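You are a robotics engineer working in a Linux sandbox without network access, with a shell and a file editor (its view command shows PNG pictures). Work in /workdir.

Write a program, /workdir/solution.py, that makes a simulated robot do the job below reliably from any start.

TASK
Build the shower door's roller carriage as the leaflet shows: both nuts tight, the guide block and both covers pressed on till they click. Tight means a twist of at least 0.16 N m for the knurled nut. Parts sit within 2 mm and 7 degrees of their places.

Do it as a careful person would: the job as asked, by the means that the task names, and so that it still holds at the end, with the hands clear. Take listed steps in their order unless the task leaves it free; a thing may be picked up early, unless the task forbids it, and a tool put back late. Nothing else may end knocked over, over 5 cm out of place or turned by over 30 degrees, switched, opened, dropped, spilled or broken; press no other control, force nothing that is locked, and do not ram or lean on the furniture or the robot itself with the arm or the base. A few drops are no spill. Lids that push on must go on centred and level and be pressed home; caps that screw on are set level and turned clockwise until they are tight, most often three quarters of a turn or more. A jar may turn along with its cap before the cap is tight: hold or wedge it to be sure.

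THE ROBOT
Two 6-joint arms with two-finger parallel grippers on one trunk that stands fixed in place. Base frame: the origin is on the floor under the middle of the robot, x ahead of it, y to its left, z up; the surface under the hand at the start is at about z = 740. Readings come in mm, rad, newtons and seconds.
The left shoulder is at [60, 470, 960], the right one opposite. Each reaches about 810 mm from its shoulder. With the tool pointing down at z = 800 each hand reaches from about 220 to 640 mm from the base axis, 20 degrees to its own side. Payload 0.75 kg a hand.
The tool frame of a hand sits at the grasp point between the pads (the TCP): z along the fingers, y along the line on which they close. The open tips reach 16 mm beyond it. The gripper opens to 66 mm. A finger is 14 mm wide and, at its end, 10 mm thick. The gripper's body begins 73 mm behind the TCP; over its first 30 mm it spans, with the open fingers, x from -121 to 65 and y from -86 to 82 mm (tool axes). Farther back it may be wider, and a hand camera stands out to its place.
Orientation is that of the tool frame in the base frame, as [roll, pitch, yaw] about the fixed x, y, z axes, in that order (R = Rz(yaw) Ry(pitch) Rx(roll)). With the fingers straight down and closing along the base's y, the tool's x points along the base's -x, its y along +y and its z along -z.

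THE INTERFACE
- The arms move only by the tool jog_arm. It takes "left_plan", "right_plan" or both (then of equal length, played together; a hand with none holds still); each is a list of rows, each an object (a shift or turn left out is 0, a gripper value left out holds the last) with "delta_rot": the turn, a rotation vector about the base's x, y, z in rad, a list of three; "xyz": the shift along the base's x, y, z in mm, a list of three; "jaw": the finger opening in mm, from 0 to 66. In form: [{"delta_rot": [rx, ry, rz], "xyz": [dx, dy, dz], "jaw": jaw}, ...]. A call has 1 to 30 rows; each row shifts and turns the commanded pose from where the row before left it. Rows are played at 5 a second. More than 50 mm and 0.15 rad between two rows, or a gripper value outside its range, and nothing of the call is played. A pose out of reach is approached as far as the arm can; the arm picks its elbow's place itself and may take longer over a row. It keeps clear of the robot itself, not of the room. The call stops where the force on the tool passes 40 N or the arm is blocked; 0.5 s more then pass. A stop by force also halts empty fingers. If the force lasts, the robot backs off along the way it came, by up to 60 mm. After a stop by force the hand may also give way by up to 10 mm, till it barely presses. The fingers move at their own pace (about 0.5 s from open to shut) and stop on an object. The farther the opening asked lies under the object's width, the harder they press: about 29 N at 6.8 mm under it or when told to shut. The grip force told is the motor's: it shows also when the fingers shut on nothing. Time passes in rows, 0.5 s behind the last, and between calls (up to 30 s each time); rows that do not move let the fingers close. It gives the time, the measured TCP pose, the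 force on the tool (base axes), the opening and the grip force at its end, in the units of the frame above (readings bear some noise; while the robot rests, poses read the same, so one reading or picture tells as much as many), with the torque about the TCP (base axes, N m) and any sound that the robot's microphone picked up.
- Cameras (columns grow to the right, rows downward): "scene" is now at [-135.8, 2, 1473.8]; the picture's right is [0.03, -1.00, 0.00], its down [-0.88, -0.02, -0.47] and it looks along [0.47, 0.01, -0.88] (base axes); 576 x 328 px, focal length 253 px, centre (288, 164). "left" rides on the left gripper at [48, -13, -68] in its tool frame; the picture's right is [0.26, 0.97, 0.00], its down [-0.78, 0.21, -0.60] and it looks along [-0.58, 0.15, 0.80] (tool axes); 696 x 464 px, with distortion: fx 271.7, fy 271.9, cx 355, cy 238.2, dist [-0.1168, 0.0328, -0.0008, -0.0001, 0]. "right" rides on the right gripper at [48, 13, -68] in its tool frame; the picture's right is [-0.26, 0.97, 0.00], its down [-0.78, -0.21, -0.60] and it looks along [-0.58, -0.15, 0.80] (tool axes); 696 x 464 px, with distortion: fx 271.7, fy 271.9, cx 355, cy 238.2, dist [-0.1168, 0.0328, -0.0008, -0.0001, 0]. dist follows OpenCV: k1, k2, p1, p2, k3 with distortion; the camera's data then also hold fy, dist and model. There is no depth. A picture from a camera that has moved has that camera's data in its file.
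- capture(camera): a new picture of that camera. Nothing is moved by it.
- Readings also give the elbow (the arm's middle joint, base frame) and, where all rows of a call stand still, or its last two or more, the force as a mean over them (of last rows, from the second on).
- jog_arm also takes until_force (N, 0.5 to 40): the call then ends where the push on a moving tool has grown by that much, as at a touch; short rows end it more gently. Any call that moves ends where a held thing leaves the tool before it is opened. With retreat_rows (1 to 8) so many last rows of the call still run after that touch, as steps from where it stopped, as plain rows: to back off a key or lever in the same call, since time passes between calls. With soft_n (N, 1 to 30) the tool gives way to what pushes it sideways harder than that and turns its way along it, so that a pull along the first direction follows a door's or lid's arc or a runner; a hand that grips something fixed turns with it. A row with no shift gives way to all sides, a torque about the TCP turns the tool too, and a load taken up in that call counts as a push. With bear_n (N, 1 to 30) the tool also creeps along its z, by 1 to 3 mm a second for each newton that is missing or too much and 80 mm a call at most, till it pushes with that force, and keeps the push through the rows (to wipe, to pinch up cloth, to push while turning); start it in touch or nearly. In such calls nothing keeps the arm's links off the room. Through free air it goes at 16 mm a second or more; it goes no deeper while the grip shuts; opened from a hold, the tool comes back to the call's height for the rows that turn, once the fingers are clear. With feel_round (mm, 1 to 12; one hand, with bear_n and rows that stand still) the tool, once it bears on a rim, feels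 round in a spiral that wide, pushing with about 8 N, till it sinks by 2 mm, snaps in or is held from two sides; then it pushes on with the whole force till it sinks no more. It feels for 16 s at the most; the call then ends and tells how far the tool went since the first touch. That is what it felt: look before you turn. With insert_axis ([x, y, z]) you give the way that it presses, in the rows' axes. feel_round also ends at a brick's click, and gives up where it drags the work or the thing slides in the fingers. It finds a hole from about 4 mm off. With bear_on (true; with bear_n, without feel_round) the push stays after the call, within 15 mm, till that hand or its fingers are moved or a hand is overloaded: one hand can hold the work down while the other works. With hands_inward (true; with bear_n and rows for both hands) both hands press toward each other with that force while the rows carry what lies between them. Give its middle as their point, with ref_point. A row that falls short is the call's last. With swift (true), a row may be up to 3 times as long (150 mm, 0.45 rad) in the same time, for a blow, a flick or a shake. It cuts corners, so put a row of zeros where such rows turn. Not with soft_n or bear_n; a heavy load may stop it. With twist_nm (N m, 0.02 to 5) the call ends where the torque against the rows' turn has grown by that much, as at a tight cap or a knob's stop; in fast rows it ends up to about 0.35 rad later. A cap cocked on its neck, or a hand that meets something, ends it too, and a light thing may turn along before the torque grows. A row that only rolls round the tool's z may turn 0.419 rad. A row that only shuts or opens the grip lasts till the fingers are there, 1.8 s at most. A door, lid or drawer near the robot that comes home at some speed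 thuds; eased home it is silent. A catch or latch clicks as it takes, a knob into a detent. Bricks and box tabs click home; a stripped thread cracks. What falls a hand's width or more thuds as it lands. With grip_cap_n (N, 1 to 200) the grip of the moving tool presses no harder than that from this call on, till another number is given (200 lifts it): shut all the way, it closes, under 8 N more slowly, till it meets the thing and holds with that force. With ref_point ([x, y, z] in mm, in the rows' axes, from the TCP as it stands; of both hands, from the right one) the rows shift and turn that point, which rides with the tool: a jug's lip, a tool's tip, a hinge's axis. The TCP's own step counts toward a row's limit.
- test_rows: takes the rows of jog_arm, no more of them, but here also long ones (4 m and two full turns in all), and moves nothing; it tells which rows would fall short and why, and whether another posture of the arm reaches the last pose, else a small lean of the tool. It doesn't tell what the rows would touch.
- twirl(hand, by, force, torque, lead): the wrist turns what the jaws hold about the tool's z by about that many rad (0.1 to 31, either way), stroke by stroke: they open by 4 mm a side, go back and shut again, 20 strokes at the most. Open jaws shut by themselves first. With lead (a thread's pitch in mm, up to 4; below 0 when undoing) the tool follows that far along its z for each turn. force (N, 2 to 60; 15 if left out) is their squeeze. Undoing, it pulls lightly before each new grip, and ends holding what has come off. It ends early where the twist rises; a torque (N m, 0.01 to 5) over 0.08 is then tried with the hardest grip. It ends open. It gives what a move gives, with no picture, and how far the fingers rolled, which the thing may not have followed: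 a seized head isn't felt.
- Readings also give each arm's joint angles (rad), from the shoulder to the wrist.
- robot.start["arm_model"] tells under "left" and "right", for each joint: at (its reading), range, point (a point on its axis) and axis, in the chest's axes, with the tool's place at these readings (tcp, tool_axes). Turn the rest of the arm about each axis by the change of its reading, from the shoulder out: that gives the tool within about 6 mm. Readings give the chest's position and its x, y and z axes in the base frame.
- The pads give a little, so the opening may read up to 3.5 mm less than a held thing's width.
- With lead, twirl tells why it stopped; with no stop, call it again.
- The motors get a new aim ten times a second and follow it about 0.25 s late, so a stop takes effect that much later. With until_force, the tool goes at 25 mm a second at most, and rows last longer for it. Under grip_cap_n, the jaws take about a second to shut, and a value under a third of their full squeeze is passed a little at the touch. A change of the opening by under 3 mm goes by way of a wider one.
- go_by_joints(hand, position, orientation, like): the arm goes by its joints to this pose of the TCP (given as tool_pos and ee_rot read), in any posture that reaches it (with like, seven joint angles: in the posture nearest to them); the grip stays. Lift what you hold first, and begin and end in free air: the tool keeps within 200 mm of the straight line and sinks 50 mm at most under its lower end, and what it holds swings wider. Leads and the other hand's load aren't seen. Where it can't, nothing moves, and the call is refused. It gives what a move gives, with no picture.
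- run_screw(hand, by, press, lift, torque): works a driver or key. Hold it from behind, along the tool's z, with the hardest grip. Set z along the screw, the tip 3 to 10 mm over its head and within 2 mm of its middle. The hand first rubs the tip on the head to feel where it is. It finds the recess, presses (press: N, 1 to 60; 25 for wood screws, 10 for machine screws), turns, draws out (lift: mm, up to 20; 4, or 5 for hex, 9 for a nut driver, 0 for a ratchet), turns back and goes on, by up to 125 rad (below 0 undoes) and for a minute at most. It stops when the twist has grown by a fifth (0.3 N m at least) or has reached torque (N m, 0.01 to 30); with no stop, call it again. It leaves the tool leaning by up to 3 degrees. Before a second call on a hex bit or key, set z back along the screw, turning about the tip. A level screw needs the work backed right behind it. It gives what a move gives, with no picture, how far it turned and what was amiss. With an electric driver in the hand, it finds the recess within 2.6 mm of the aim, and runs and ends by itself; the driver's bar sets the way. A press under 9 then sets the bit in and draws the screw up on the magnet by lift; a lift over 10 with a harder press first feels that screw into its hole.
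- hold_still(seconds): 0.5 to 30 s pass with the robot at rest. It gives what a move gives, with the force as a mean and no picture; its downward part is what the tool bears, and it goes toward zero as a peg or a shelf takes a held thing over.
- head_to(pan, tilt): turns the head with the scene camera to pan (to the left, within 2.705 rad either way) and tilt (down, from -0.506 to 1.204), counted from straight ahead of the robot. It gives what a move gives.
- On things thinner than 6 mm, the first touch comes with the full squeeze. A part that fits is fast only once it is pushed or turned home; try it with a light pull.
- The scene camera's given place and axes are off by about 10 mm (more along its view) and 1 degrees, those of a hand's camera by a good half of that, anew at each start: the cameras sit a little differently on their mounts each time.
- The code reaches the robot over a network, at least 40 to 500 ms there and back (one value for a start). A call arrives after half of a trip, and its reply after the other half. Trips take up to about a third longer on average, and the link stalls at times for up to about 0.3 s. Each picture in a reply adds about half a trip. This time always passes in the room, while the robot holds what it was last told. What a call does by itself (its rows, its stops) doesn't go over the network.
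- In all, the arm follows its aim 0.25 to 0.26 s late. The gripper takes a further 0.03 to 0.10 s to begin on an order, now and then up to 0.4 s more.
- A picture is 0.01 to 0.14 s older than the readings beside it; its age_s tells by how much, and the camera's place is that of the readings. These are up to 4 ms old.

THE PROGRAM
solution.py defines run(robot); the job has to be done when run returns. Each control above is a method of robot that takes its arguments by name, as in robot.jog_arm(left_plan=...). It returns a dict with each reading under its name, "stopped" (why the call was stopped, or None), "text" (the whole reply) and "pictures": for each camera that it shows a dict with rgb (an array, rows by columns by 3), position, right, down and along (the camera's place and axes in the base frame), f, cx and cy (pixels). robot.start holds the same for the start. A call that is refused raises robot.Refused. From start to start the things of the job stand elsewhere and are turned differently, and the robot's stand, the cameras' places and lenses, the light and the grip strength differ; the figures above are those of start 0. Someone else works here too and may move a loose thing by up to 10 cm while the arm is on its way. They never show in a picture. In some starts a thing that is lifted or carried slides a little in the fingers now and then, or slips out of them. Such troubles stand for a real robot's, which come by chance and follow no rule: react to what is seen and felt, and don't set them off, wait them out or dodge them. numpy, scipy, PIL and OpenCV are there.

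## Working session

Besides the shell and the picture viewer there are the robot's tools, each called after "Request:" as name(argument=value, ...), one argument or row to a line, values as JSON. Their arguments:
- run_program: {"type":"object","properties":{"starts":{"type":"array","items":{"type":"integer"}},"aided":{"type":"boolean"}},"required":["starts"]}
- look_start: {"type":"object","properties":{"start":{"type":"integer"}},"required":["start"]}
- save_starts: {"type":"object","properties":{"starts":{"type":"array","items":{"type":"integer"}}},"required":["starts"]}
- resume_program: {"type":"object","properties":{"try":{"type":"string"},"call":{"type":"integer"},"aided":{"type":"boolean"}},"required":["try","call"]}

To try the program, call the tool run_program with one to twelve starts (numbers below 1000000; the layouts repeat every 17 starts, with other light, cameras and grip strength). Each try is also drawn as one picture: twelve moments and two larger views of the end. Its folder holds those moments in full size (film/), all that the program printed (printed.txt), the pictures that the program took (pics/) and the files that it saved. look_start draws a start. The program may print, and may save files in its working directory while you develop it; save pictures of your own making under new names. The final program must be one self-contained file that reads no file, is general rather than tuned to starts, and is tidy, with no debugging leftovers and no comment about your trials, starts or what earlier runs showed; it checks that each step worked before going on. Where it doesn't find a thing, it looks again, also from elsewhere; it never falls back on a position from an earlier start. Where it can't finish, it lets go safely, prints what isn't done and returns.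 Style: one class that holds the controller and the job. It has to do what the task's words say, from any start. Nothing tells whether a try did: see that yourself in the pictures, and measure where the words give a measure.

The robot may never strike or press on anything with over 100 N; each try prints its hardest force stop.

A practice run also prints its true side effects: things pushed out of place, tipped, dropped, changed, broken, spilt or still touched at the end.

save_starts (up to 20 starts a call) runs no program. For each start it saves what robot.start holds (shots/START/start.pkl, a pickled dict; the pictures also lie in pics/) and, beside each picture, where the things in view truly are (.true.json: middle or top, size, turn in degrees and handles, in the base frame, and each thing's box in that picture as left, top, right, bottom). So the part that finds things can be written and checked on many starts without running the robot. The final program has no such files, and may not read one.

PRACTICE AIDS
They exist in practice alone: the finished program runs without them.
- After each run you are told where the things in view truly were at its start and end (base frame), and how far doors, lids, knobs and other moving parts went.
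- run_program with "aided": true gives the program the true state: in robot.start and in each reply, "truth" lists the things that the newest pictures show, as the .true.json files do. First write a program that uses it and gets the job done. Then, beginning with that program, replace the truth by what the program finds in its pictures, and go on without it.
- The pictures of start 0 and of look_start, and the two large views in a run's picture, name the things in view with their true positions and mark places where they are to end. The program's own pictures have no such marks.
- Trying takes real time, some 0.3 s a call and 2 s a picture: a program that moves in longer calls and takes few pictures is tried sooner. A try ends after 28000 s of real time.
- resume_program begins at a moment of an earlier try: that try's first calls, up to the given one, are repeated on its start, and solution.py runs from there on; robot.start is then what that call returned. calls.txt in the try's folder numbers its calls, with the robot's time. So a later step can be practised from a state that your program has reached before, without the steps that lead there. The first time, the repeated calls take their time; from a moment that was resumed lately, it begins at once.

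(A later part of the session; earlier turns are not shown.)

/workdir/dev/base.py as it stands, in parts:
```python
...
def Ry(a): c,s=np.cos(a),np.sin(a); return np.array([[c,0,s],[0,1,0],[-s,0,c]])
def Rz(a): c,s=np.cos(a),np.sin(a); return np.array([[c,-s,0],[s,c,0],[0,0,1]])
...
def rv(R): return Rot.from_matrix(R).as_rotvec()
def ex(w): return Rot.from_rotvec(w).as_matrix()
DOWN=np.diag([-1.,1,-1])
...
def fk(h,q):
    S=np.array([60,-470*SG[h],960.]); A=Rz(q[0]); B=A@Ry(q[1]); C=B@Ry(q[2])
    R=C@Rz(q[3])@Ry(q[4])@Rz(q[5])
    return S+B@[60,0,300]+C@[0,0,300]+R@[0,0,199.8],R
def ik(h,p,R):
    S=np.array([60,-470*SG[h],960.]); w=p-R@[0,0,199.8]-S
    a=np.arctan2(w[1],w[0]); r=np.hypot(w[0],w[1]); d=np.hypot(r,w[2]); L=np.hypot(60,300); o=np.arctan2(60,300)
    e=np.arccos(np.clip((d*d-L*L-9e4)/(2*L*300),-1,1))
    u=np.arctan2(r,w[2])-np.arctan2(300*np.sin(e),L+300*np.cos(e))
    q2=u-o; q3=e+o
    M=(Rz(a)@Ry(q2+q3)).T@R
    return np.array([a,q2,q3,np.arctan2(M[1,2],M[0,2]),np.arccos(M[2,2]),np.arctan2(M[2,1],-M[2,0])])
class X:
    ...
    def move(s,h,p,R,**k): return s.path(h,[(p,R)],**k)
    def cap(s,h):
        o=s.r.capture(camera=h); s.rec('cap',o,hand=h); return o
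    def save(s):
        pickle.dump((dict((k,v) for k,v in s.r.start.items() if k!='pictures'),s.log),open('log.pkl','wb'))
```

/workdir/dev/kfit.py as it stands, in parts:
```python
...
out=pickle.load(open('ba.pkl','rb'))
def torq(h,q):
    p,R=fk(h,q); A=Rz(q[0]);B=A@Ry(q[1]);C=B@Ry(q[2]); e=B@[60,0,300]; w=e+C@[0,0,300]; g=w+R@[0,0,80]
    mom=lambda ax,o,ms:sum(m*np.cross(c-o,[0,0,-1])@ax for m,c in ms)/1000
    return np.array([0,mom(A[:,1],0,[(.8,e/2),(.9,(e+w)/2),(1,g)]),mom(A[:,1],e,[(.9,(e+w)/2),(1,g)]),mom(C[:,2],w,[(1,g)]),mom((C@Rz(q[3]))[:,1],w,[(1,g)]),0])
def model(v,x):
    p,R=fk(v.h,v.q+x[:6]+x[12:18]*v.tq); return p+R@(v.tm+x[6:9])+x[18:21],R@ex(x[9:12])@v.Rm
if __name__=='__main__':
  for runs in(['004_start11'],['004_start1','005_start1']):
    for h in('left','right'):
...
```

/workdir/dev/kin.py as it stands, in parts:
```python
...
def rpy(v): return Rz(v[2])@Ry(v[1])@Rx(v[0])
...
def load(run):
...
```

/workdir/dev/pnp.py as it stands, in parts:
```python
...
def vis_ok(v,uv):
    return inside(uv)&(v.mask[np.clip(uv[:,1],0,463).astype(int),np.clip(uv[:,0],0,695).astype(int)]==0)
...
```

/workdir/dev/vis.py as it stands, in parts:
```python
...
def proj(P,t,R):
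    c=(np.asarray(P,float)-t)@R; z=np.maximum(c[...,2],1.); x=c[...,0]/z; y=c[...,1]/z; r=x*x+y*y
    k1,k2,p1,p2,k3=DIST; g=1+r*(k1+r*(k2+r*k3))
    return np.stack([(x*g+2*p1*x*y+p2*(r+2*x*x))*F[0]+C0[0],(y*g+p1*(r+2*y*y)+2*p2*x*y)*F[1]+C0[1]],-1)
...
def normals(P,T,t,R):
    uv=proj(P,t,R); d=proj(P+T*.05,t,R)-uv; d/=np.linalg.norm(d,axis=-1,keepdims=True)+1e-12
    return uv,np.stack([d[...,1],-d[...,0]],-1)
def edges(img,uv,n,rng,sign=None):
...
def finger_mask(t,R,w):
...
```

View /tmp/a.png

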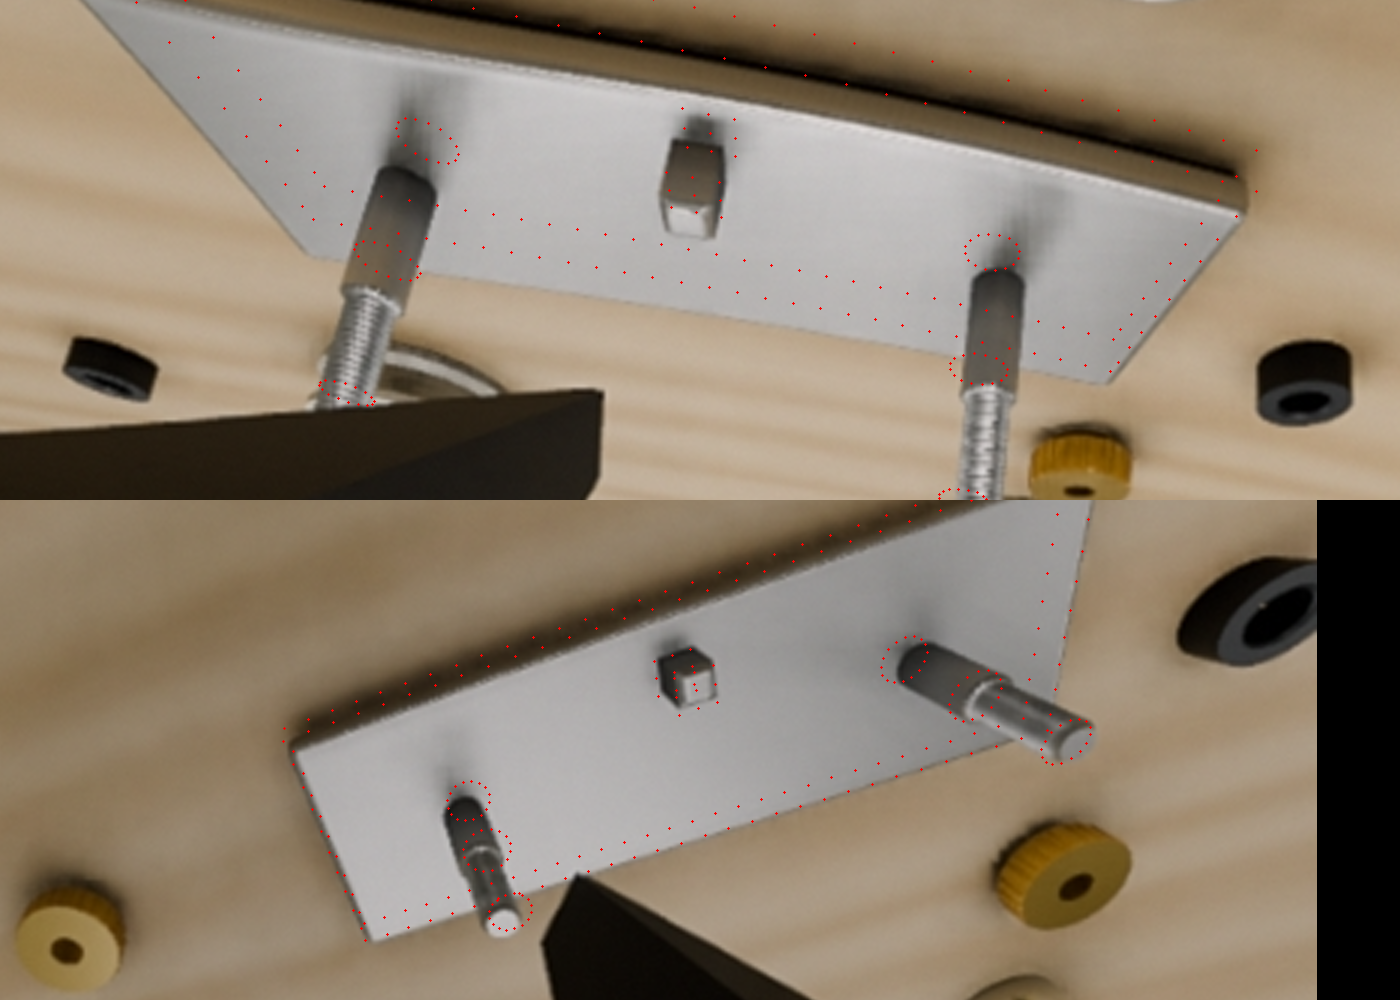

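```bash
cd /workdir/dev; export OMP_NUM_THREADS=1 OPENBLAS_NUM_THREADS=1; cat > fitplate.py <<'E'
from kfit import *
names='x y yaw ztop hl hw ax ay rs zs rt zt rtip pegy pegh pegz pegt'.split()
g0=np.array([346,72,np.radians(-92),11,84.6,28.6,48,0,4.9,34,3.9,56,3.2,-14,4,22,2.8])
def seg(a,b,n,m=.1):
    a=np.array(a,float);b=np.array(b,float);u=np.linspace(m,1-m,n)[:,None]; return a+(b-a)*u,np.tile((b-a)/np.linalg.norm(b-a),(n,1))
def contour(g,cam):
    d=dict(zip(names,g)); Rp=Rz(d['yaw']); o=np.array([d['x'],d['y'],740]); c=(cam-o)@Rp; L=[]
    hl,hw,z=d['hl'],d['hw'],d['ztop']
    for s in(-1,1): L+=[seg((-hl,s*hw,z),(hl,s*hw,z),24,.03),seg((s*hl,-hw,z),(s*hl,hw,z),10)]
    for s in(-1,1):
        b=np.array([s*d['ax'],d['ay'],0]); e=(c-b)*[1,1,0]; dist=np.linalg.norm(e); e/=dist; n=np.array([-e[1],e[0],0])
        for r,z0,z1 in((d['rs'],z,d['zs']),(d['rt'],d['zs']+5,d['zt'])):
            for k in(-1,1):
                f=r/dist; p=b+r*(f*e+k*np.sqrt(max(0,1-f*f))*n); L.append(seg(p+[0,0,z0],p+[0,0,z1],6))
        a=np.linspace(-1.2,1.2,7)[:,None]
        for r,zz,sg in((d['rs'],z,1),(d['rs'],d['zs'],1),(d['rtip'],d['zt'],1),(d['rtip'],d['zt'],-1)):
            L.append((b+[0,0,zz]+r*sg*(np.cos(a)*e+np.sin(a)*n),-np.sin(a)*e+np.cos(a)*n))
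    b=np.array([0,d['pegy'],0]); h=d['pegh']; t=d['pegt']
    for s in(-1,1): L+=[seg(b+(-t,s*t,d['pegz']),b+(t,s*t,d['pegz']),3,.25),seg(b+(s*t,-t,d['pegz']),b+(s*t,t,d['pegz']),3,.25)]
    cs=np.array([(-1,-1,0),(1,-1,0),(1,1,0),(-1,1,0)])*h+b; e=(b-c)*[1,1,0]; an=np.cross(e,cs-c)[:,2]/((cs-c)@e)
    for i in(an.argmin(),an.argmax()): L.append(seg(cs[i]+[0,0,z],cs[i]+[0,0,d['pegz']-2],5))
    return np.vstack([l[0] for l in L])@Rp.T+o,np.vstack([l[1] for l in L])@Rp.T
V=[v for r in('004_start1','005_start1') for v in out[r] if v.h=='left' and v.np>=4 and v.med<.35 and (r[2]=='4' or v.d['tag']=='close') and abs(v.t[0]-300)<110 and abs(v.t[1]-72)<110 and v.t[2]<1000]
kx=np.r_[np.radians([-0.12,0.05,-0.31,0.06,-0.93,4.26]),-.23,.3,-.81,np.radians([.14,-.11,.03,0,.2,-1.41,-7.75,-3.01,0]),-7.25,1.23,-3.72]
for v in V:
    v.tq=torq(v.h,v.q); t,R=model(v,kx); print(v.d['n'],t-v.t,np.degrees(rv(R@v.R.T)),end=' | ') if v.d['n']>300 else 0
    v.t,v.R=t,R; v.img=cv2.imread(v.d['file'])[...,::-1].astype(np.float32); v.mask=finger_mask(v.tm,v.Rm,v.d['read']['left_width']); v.x=np.zeros(6)
g=g0.copy(); ng=len(g)
pose=lambda v,x:(v.t+x[:3],ex(x[3:])@v.R)
for rng in(5,4,3,2,1.5,1.5):
    for v in V:
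        P,T=contour(g,v.t); uv,n=normals(P,T,*pose(v,v.x)); off,stg=edges(v.img,uv,n,rng); v.ok=vis_ok(v,uv)&(stg>6); v.u=uv+n*off[:,None]; v.n=n
    def rs(v,g,x): return np.r_[((proj(contour(g,v.t)[0],*pose(v,x))-v.u)*v.n).sum(1)[v.ok],x/[1,1,1,.003,.003,.003]*.5]
    for it in range(3):
        A=[];b=[]
        for i,v in enumerate(V):
            r=rs(v,g,v.x); w=1/np.sqrt(1+(r/(rng/4))**2); w[-6:]=1; J=np.zeros((len(r),ng+6*len(V)))
            J[:,:ng]=np.column_stack([(rs(v,g+e*1e-4,v.x)-r)/1e-4 for e in np.eye(ng)]); J[:,ng+6*i:ng+6*i+6]=np.column_stack([(rs(v,g,v.x+e*1e-4)-r)/1e-4 for e in np.eye(6)])
            A.append(J*w[:,None]); b.append(-r*w)
        x=np.linalg.lstsq(np.vstack(A),np.concatenate(b),rcond=None)[0]; g+=x[:ng]
        for i,v in enumerate(V): v.x=v.x+x[ng+6*i:ng+6*i+6]
print('\n',len(V),np.median(abs(np.concatenate(b))),{k:round(float(a),2) for k,a in zip(names,g)})
def crop(v):
    im=cv2.resize(cv2.imread(v.d['file']),None,fx=3,fy=3,interpolation=cv2.INTER_CUBIC)
    for u in proj(contour(g,v.t)[0],*pose(v,v.x)): cv2.circle(im,tuple(np.round(u*3+1).astype(int)),1,(0,0,255),-1)
    uv=proj([346,72,770],v.t,v.R)*3; x,y=int(max(0,uv[0]-600)),int(max(0,uv[1]-250)); return cv2.copyMakeBorder(im,0,600,0,1400,0)[y:y+450,x:x+1200]
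cv2.imwrite('/tmp/a.png',np.vstack([crop(V[-3]),crop([v for v in V if v.d['n']==16][0])]))
E
python3 fitplate.py
```

```text
301 [-0.03  0.31 -0.46] [ 0.12 -0.33  0.  ] | 305 [-0.11 -0.08  0.05] [0.28 0.05 0.03] | 313 [-0.31 -0.19  0.63] [-0.09 -0.02  0.13] | 
 16 0.16762053789887493 {'x': 346.25, 'y': 71.93, 'yaw': -1.6, 'ztop': 10.07, 'hl': 83.43, 'hw': 27.57, 'ax': 51.98, 'ay': 0.64, 'rs': 4.72, 'zs': 34.48, 'rt': 3.73, 'zt': 55.78, 'rtip': 2.49, 'pegy': -16.12, 'pegh': 3.87, 'pegz': 21.99, 'pegt': 2.65}
```

View /tmp/a.png

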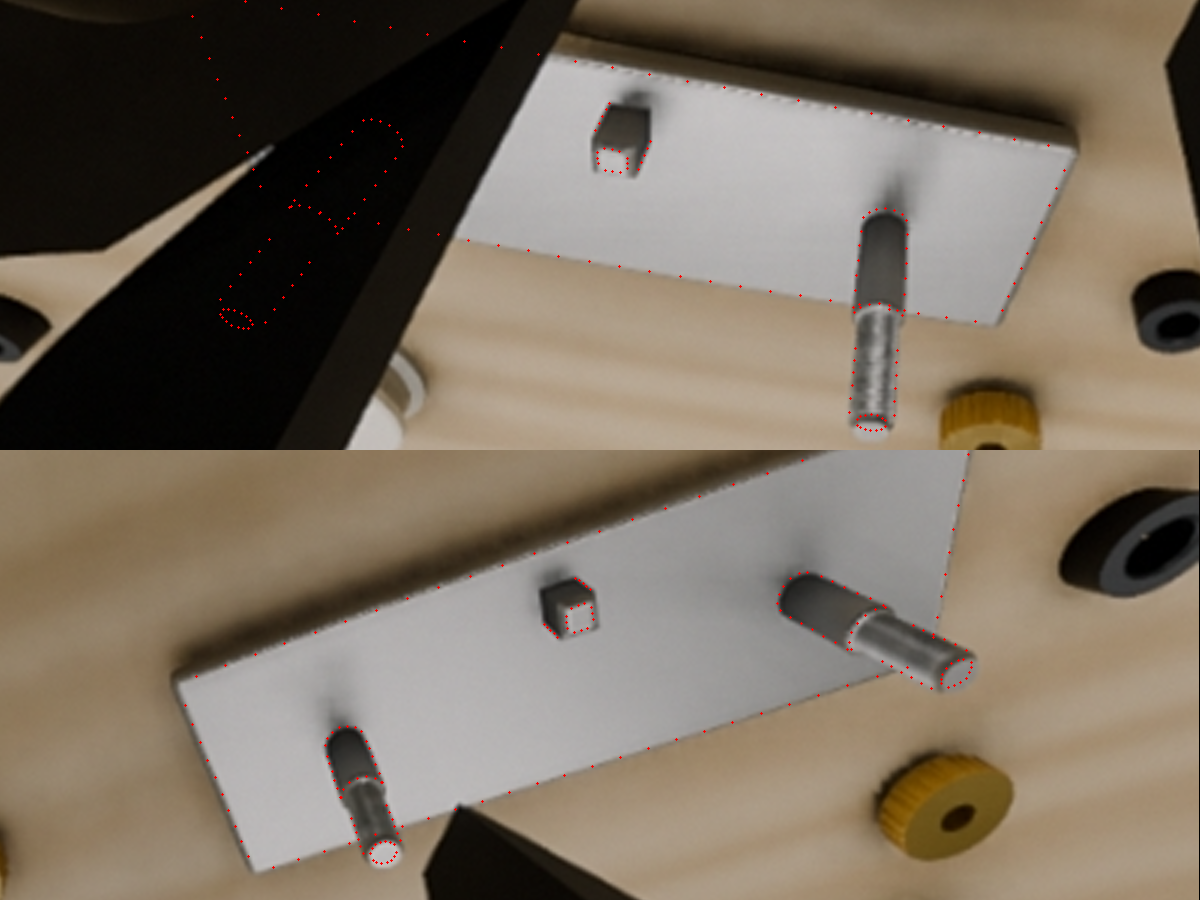

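```bash
cd /workdir
cat dev/base.py > solution.py; cat >> solution.py <<'E'
HI=np.array([.003,.010,.000,.004,.010,.006]); LO=np.array([-.003,-.032,-.016,-.008,-.006,-.006])
def servo(x,h,p,R,mode,n=6):
    qs=ik(h,p,R); out=[]
    hi,lo=HI.copy(),LO.copy()
    for i in range(n):
        q=ik(h,*x.pose(h)); u=ik(h,*x.cmd[h]); e=qs-q
        if mode=='int': u=u+e*(1 if i==0 else .8)
        else:
            gap=u-q
            start=np.where(e>0,np.maximum(gap,hi*.6),np.minimum(gap,lo*.6+[0,0,-.002,0,0,0]))
            act=np.abs(e)>np.array([.0006,.0015,.0015,.002,.002,.004])
            u=np.where(act,q+start+e*.9,u)
        x.move(h,*fk(h,u)); out.append(x.pose(h)[0]-p)
    print(mode,' '.join('(%.1f %.1f %.1f)'%tuple(o) for o in out))
def run(robot):
    x=X(robot)
    x.move('right',[330,-130,900],Rz(np.pi/2)@Ry(-.6)@DOWN)
    x.move('left',[330,40,930],DOWN); x.cap('right')
    x.move('left',[330,40,930],Rz(-1.2)@DOWN,jaw=20); x.cap('right')
    x.move('left',[330,20,920],DOWN,jaw=20); x.cap('right')
    x.move('right',[350,-380,1000],DOWN)
    rng=np.random.default_rng(1); h='left'
    for k in range(12):
        P=np.array([340,60,850.])+rng.uniform(-1,1,3)*[60,60,10]; R=Rz(-.9)@DOWN
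        x.move(h,P+rng.uniform(-1,1,3)*[60,60,0]+[0,0,20],R)
        x.move(h,P,R); x.tag='s%d'%k
        servo(x,h,P,R,'int' if k%2 else 'db')
    x.save()
E
```

```text
(no output)
```

Request:
run_program(
  starts=[1],
)

```text
start 1: the program ran to its end; ended at 121 s after 104 calls; force stops 0; side effects: none; picture: runs/006_start1/film.png
truly, at the start (base frame, mm): carriage plate middle [346.0, 72.0, 768.0], turned -92.0 degrees; spacer ring middle [368.0, 197.0, 745.0], turned -56.0 degrees; ball bearing middle [330.0, 288.0, 747.0], turned -4.0 degrees; grooved wheel middle [423.0, 309.0, 749.0], turned 89.0 degrees; spacer ring middle [452.0, -120.0, 745.0], turned -106.0 degrees; ball bearing middle [279.0, -164.0, 747.0], turned -153.0 degrees; grooved wheel middle [449.0, -24.0, 749.0], turned 105.0 degrees; knurled nut middle [341.0, -85.0, 747.0], turned 151.0 degrees; axle cover middle [267.0, 123.0, 750.0], turned 144.0 degrees; knurled nut middle [424.0, 165.0, 747.0], turned -2.0 degrees; axle cover middle [484.0, 162.0, 750.0], turned 137.0 degrees; guide block middle [339.0, -249.0, 753.0], turned -110.0 degrees; leaflet middle [697.0, 54.0, 873.0], turned -96.0 degrees
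truly, at the end (base frame, mm): carriage plate middle [346.0, 72.0, 768.0], turned -92.0 degrees; spacer ring middle [368.0, 197.0, 745.0], turned -56.0 degrees; ball bearing middle [330.0, 288.0, 747.0], turned -4.0 degrees; grooved wheel middle [423.0, 309.0, 749.0], turned 89.0 degrees; spacer ring middle [452.0, -120.0, 745.0], turned -106.0 degrees; ball bearing middle [279.0, -164.0, 747.0], turned -153.0 degrees; grooved wheel middle [449.0, -24.0, 749.0], turned 105.0 degrees; knurled nut middle [341.0, -85.0, 747.0], turned 151.0 degrees; axle cover middle [267.0, 123.0, 750.0], turned 144.0 degrees; knurled nut middle [424.0, 165.0, 747.0], turned -2.0 degrees; axle cover middle [484.0, 162.0, 750.0], turned 137.0 degrees; guide block middle [339.0, -249.0, 753.0], turned -110.0 degrees; leaflet middle [697.0, 54.0, 873.0], turned -96.0 degrees
db (-1.2 0.9 -2.4) (-1.0 -0.3 -0.4) (-0.0 -0.3 0.0) (0.2 0.3 0.4) (1.1 -0.5 0.9) (0.7 0.2 0.0)
int (1.3 0.1 -0.4) (1.5 -0.1 -0.4) (0.9 0.4 -1.7) (0.1 -0.2 -2.2) (-0.8 -0.8 -2.0) (-0.8 -0.8 -2.1)
db (-0.4 1.1 -2.0) (-0.4 0.8 0.1) (-0.2 0.7 0.6) (-0.1 0.5 0.6) (0.4 0.3 0.7) (0.1 0.3 -1.2)
int (0.8 0.2 -1.3) (1.8 -1.2 -0.2) (1.8 -1.3 -0.1) (0.9 -0.4 -1.3) (-0.0 -0.1 -1.6) (-0.9 -0.2 -2.1)
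db (-2.1 3.0 -10.6) (0.8 0.7 -2.5) (1.5 0.1 0.7) (-0.7 0.3 0.8) (-0.9 0.4 0.6) (0.3 1.5 -1.0)
int (-0.4 1.2 -1.1) (-0.3 0.6 -0.5) (-0.0 -0.6 -0.7) (-0.3 0.1 -0.6) (-1.4 -0.4 -0.5) (-1.3 -0.1 -0.3)
db (1.1 -1.0 -1.2) (0.5 0.8 -3.7) (0.5 1.5 -3.6) (-0.5 1.1 -1.0) (0.1 -1.0 0.0) (0.1 -1.0 0.4)
int (0.0 0.9 -0.4) (-0.2 1.1 -1.6) (-0.7 1.3 -2.9) (-0.4 0.6 -2.4) (-0.8 0.3 -2.1) (0.2 -0.6 -1.9)
db (-0.8 1.1 -2.6) (-0.7 0.6 -0.5) (0.3 0.5 0.5) (-0.7 -0.4 0.4) (-0.7 -0.7 0.7) (-0.6 -0.8 0.8)
int (0.4 -1.5 -0.6) (-0.3 -1.7 -0.7) (-1.0 -2.1 -0.9) (-1.5 -0.2 -2.7) (-0.8 0.7 -3.0) (-0.6 1.2 -3.0)
db (0.4 -0.3 -0.6) (-0.8 1.3 -6.1) (-1.3 1.9 -4.6) (-1.1 0.3 -2.5) (-0.8 0.1 -2.0) (0.6 0.5 -3.5)
int (-1.4 0.4 0.3) (-1.7 0.8 0.7) (-0.7 1.3 1.2) (-0.6 0.9 1.7) (-0.3 -1.6 5.1) (1.1 -1.0 5.6)
```

```bash
cd /workdir/dev; python3 -c "
from kin import *
st,log=load('006_start1')
ims=[((cv2.imread(d['file'])[::-1,::-1]/255.)**.6*255).astype(np.uint8) for d in log if d['kind']=='cap']
cv2.imwrite('/tmp/a.png',np.hstack([cv2.resize(i[:340,130:560],None,fx=1.2,fy=1.2) for i in ims]))
h='left'
for tag in('s3','s4','s10'):
  L=[d for d in log if d['tag']==tag and d['kind']=='move'][:6]; q0=ik(h,np.array(L[0][h+'_tool_pos']),rpy(L[0][h+'_ee_rot']))
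  for d in L: print(tag,np.round((ik(h,*d['cmd'][h])-q0)*1000).astype(int),np.round((ik(h,np.array(d[h+'_tool_pos']),rpy(d[h+'_ee_rot']))-q0)*1000).astype(int))
"
```

```text
s3 [ -3   7 -18   6   3  -7] [0 0 0 0 0 0]
s3 [ -4   6 -19   7   5  -8] [ 0  1 -5  0  0  1]
s3 [ -6   3 -15   7   8 -10] [ 0  1 -6  0  0  0]
s3 [ -8   0 -10   8  10 -12] [-1  1 -3  3  1 -3]
s3 [ -8  -3  -8   6  12 -10] [-3  0  0  4  0 -6]
s3 [-7 -5 -9  3 14 -7] [-3  2 -1 -2  3 -4]
s4 [ -4 -34 -18   9   9 -10] [0 0 0 0 0 0]
s4 [ -7 -50 -25  13  11 -19] [ -1  -7 -16   6  11 -10]
s4 [ -8 -58  -8  13   0 -19] [  0 -17  -9   4   1  -8]
s4 [-10 -58  -8  13   9 -19] [ -3 -22  -1   4   0  -9]
s4 [-10 -11 -18  13  12 -19] [ -4 -21  -2   6   2  -9]
s4 [ -1  -8 -23  13  12 -19] [ -1 -17  -4   7   2 -10]
s10 [ -9  12 -28   7  15  -9] [0 0 0 0 0 0]
s10 [-10 -23   4   9  -6   8] [ -1   0  19   1 -18  11]
s10 [-10 -26  -9   9   8   2] [-2  1 13  2 -5 10]
s10 [-10 -30 -16   9  10  -3] [-4  0  6  5 -2  7]
s10 [  0 -34 -16  -3  10  -3] [ 1  1  3 -8  0  6]
s10 [ -3 -38   5   7  -6  -3] [  2  -1  12  -4 -14   8]
```

View /tmp/a.png

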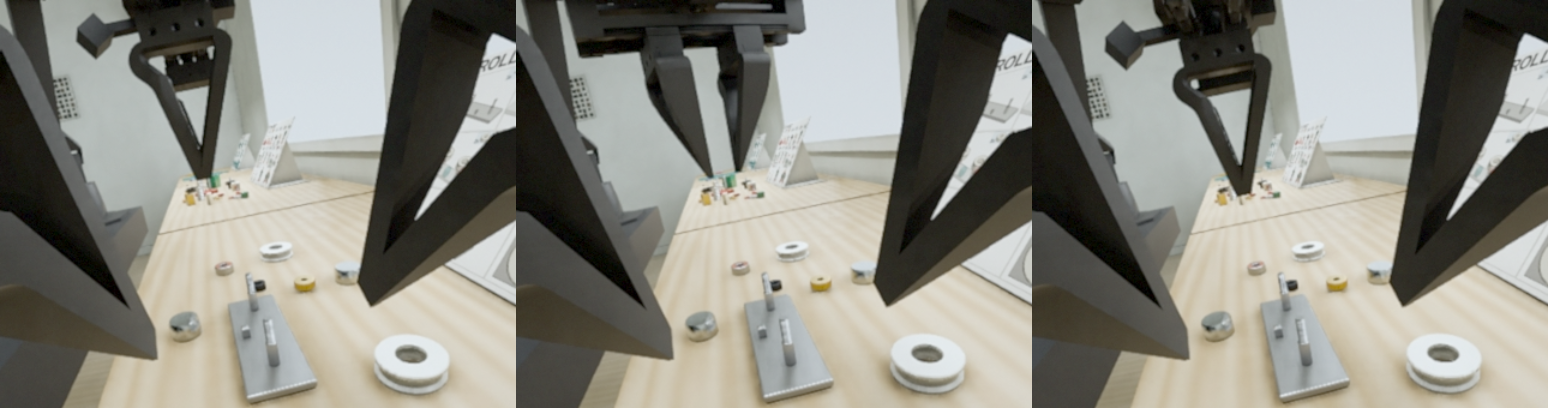

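```bash
cd /workdir/dev; export OMP_NUM_THREADS=1 OPENBLAS_NUM_THREADS=1; cat >> kin.py <<'E'
def jac(h,q):
    p,R=fk(h,q); J=[]
    for e in np.eye(6):
        p2,R2=fk(h,q+e*1e-5); J.append(np.r_[(p2-p)/1000,rv(R2@R.T)]/1e-5)
    return np.array(J).T
E
cat > t3.py <<'E'
from kin import *
for run in('004_start1','004_start11','005_start1','006_start1'):
  st,log=load(run)
  for h in('left','right'):
    G=[];T=[];D=[];Q=[];pq=None
    for d in log:
        if d['kind']!='move' or d['hand']!=h: continue
        q=ik(h,np.array(d[h+'_tool_pos']),rpy(d[h+'_ee_rot'])); u=ik(h,*d['cmd'][h])
        if abs(u-q).max()>.08: break
        G.append(u-q); T.append(jac(h,q).T@np.r_[d[h+'_contact_force'],d[h+'_moment']]); D.append(q-(q if pq is None else pq)); pq=q; Q.append(q)
    if len(G)<10: continue
    G,T,D=map(np.array,(G,T,D)); o=[]
    for j in range(6):
        k,b=np.polyfit(G[:,j],T[:,j],1); o.append('k%.1f b%.2f s%.2f'%(k,b,np.std(T[:,j]-k*G[:,j]-b)))
    print(run,h,len(G),' | '.join(o))
    for nm,lo,hi in(('small',.003,.03),('big',.03,9)):
      print('   ',nm,' | '.join('%.0f±%.0f %.0f±%.0f'%tuple(x for sg in(1,-1) for m in [(D[:,j]*sg>lo)&(D[:,j]*sg<hi)] for x in((G[m,j].mean()*1e3,G[m,j].std()*1e3) if m.any() else (np.nan,0))) for j in range(6)))
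E
python3 t3.py
```

```text
004_start1 left 17 k-64.9 b-0.03 s0.40 | k14.8 b0.33 s0.66 | k-196.6 b-1.11 s2.34 | k-0.9 b0.03 s0.13 | k185.5 b-0.16 s1.84 | k0.5 b-0.00 s0.03
    small -4±1 3±0 | 5±6 -36±0 | nan±0 -8±8 | -5±8 5±8 | 1±0 13±0 | nan±0 nan±0
    big 2±2 -3±4 | 8±6 -34±9 | -1±9 -16±10 | nan±0 -6±0 | 7±6 -7±1 | 0±4 -3±6
004_start1 right 18 k-5.6 b-0.11 s0.35 | k-11.8 b0.66 s0.89 | k-124.8 b0.41 s2.21 | k-1.5 b-0.09 s0.14 | k83.8 b1.16 s1.61 | k-0.8 b0.02 s0.03
    small -5±0 5±3 | 15±0 -34±15 | -20±0 -13±0 | -16±8 -3±3 | 1±0 6±6 | -1±1 nan±0
    big 5±4 1±6 | 20±3 -16±4 | 2±17 -9±15 | -3±0 14±0 | -2±15 -18±9 | 8±11 2±5
004_start11 left 17 k-59.5 b-0.10 s0.51 | k-23.7 b0.31 s1.49 | k-166.2 b-0.42 s2.52 | k-5.3 b0.06 s0.14 | k91.1 b0.60 s1.82 | k1.4 b-0.00 s0.03
    small -4±2 5±0 | 3±0 -27±0 | nan±0 4±11 | -2±9 6±8 | 10±12 14±0 | nan±0 -1±3
    big 1±4 -4±5 | 14±5 -30±11 | 3±13 -20±10 | nan±0 -3±0 | 0±13 -16±0 | 1±6 -2±10
004_start11 right 18 k-2.4 b0.01 s0.50 | k4.1 b1.03 s0.93 | k-178.9 b2.09 s2.12 | k-5.9 b-0.07 s0.11 | k106.5 b1.59 s1.78 | k-0.3 b-0.00 s0.03
    small -4±0 5±1 | 7±5 -34±0 | nan±0 4±17 | -9±9 1±11 | 6±8 8±0 | nan±0 nan±0
    big 3±5 1±4 | 10±3 -32±13 | 11±9 -10±9 | 1±0 nan±0 | -4±13 -14±5 | 5±6 -0±6
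005_start1 left 219 k-58.5 b0.11 s0.28 | k-45.8 b-0.11 s0.90 | k-214.0 b-2.26 s1.61 | k-10.4 b-0.07 s0.13 | k-15.6 b0.31 s1.15 | k-2.4 b0.01 s0.03
    small 5±3 -1±1 | 2±11 -28±14 | -10±4 -18±5 | -7±3 -8±4 | 7±4 6±5 | 8±4 4±5
    big 6±3 -1±2 | 13±3 -27±6 | -5±4 -20±6 | -12±4 -10±0 | 14±4 2±4 | 10±5 4±4
006_start1 left 99 k-40.9 b-0.13 s0.27 | k-6.7 b0.57 s1.29 | k-292.1 b-3.23 s1.83 | k-2.0 b0.04 s0.12 | k165.0 b-1.02 s1.90 | k-2.9 b-0.03 s0.03
    small -1±0 -7±2 | 8±2 -37±5 | -6±5 -16±4 | 6±5 5±2 | 9±5 5±5 | -7±4 -10±2
    big -1±2 -8±2 | 12±4 -35±4 | -1±6 -25±5 | nan±0 nan±0 | 13±2 1±3 | -3±2 -11±3
```

```bash
cd /workdir/dev; export OMP_NUM_THREADS=1 OPENBLAS_NUM_THREADS=1; cat > t3.py <<'E'
from kin import *
for run in('004_start1','004_start11','005_start1','006_start1'):
  st,log=load(run)
  for h in('left','right'):
    G=[];W=[];Q=[]
    for d in log:
        if d['kind']!='move' or d['hand']!=h: continue
        q=ik(h,np.array(d[h+'_tool_pos']),rpy(d[h+'_ee_rot'])); u=ik(h,*d['cmd'][h])
        if abs(u-q).max()>.08: break
        G.append(u-q); W.append(np.r_[d[h+'_contact_force'],d[h+'_moment']]); Q.append(q)
    if len(G)<50: continue
    G,W,Q=map(np.array,(G,W,Q))
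    # wrench in the arm's plane axes
    Wl=np.array([np.r_[Rz(q[0]).T@w[:3],Rz(q[0]).T@w[3:]] for q,w in zip(Q,W)])
    m=np.abs(Q-np.median(Q,0)).max(1)<.25
    A=np.column_stack([G[m],np.ones(m.sum())]); K=np.linalg.lstsq(A,Wl[m],rcond=None)[0]
    print(run,m.sum(),np.median(Q,0)); print(K.T, (A@K-Wl[m]).std(0))
    q=np.median(Q,0); J=jac(h,q); B=np.kron(np.eye(2),Rz(q[0]).T); print(np.linalg.inv((B@J).T)) if run[2]=='5' else 0
E
python3 t3.py
```

```text
005_start1 194 [-1.04  0.52  1.48  0.01  1.15 -1.04]
[[ 248.57 -238.59  811.78  238.2   665.9   -68.92    4.95]
 [-158.29   -4.58   -7.29  -41.72    9.7    16.87   -0.23]
 [  36.45  166.64  199.95   32.87   54.85  -30.33    3.01]
 [  -0.8     0.81   -0.5    -3.42   -0.97    1.72   -0.03]
 [   4.15    1.61    1.65   12.59  -11.28   -2.84    0.17]
 [   2.92   -0.14   -0.06    4.95   -0.13    2.33    0.02]] [3.88 0.54 1.01 0.04 0.2  0.03]
[[ 0.    3.1  -5.38 -0.01  2.28  0.02]
 [ 2.11  0.   -0.    0.01 -0.01  2.11]
 [ 0.   -1.41 -1.21 -0.01  2.62  0.02]
 [-0.42  0.    0.    1.09  0.   -0.88]
 [ 0.    0.62 -1.07 -0.    1.45  0.01]
 [ 0.    0.   -0.01 -0.01  0.01 -1.  ]]
006_start1 68 [-1.    0.63  1.3  -0.    1.19 -0.1 ]
[[-357.08 -284.43  789.41 -551.    449.54  200.35    5.73]
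 [ -95.65    1.27    4.04  -37.43   15.05  -32.73   -0.5 ]
 [   6.83  164.64  210.65  -53.71   57.99   61.85    3.85]
 [   1.25   -0.71   -1.44   -8.95   -0.5    -0.24    0.04]
 [  -5.03    0.9     4.02  -14.69  -20.47   10.66    0.34]
 [   1.85   -0.06   -0.05    7.27    0.38    3.68   -0.01]] [5.3  0.46 1.12 0.05 0.2  0.03]
```

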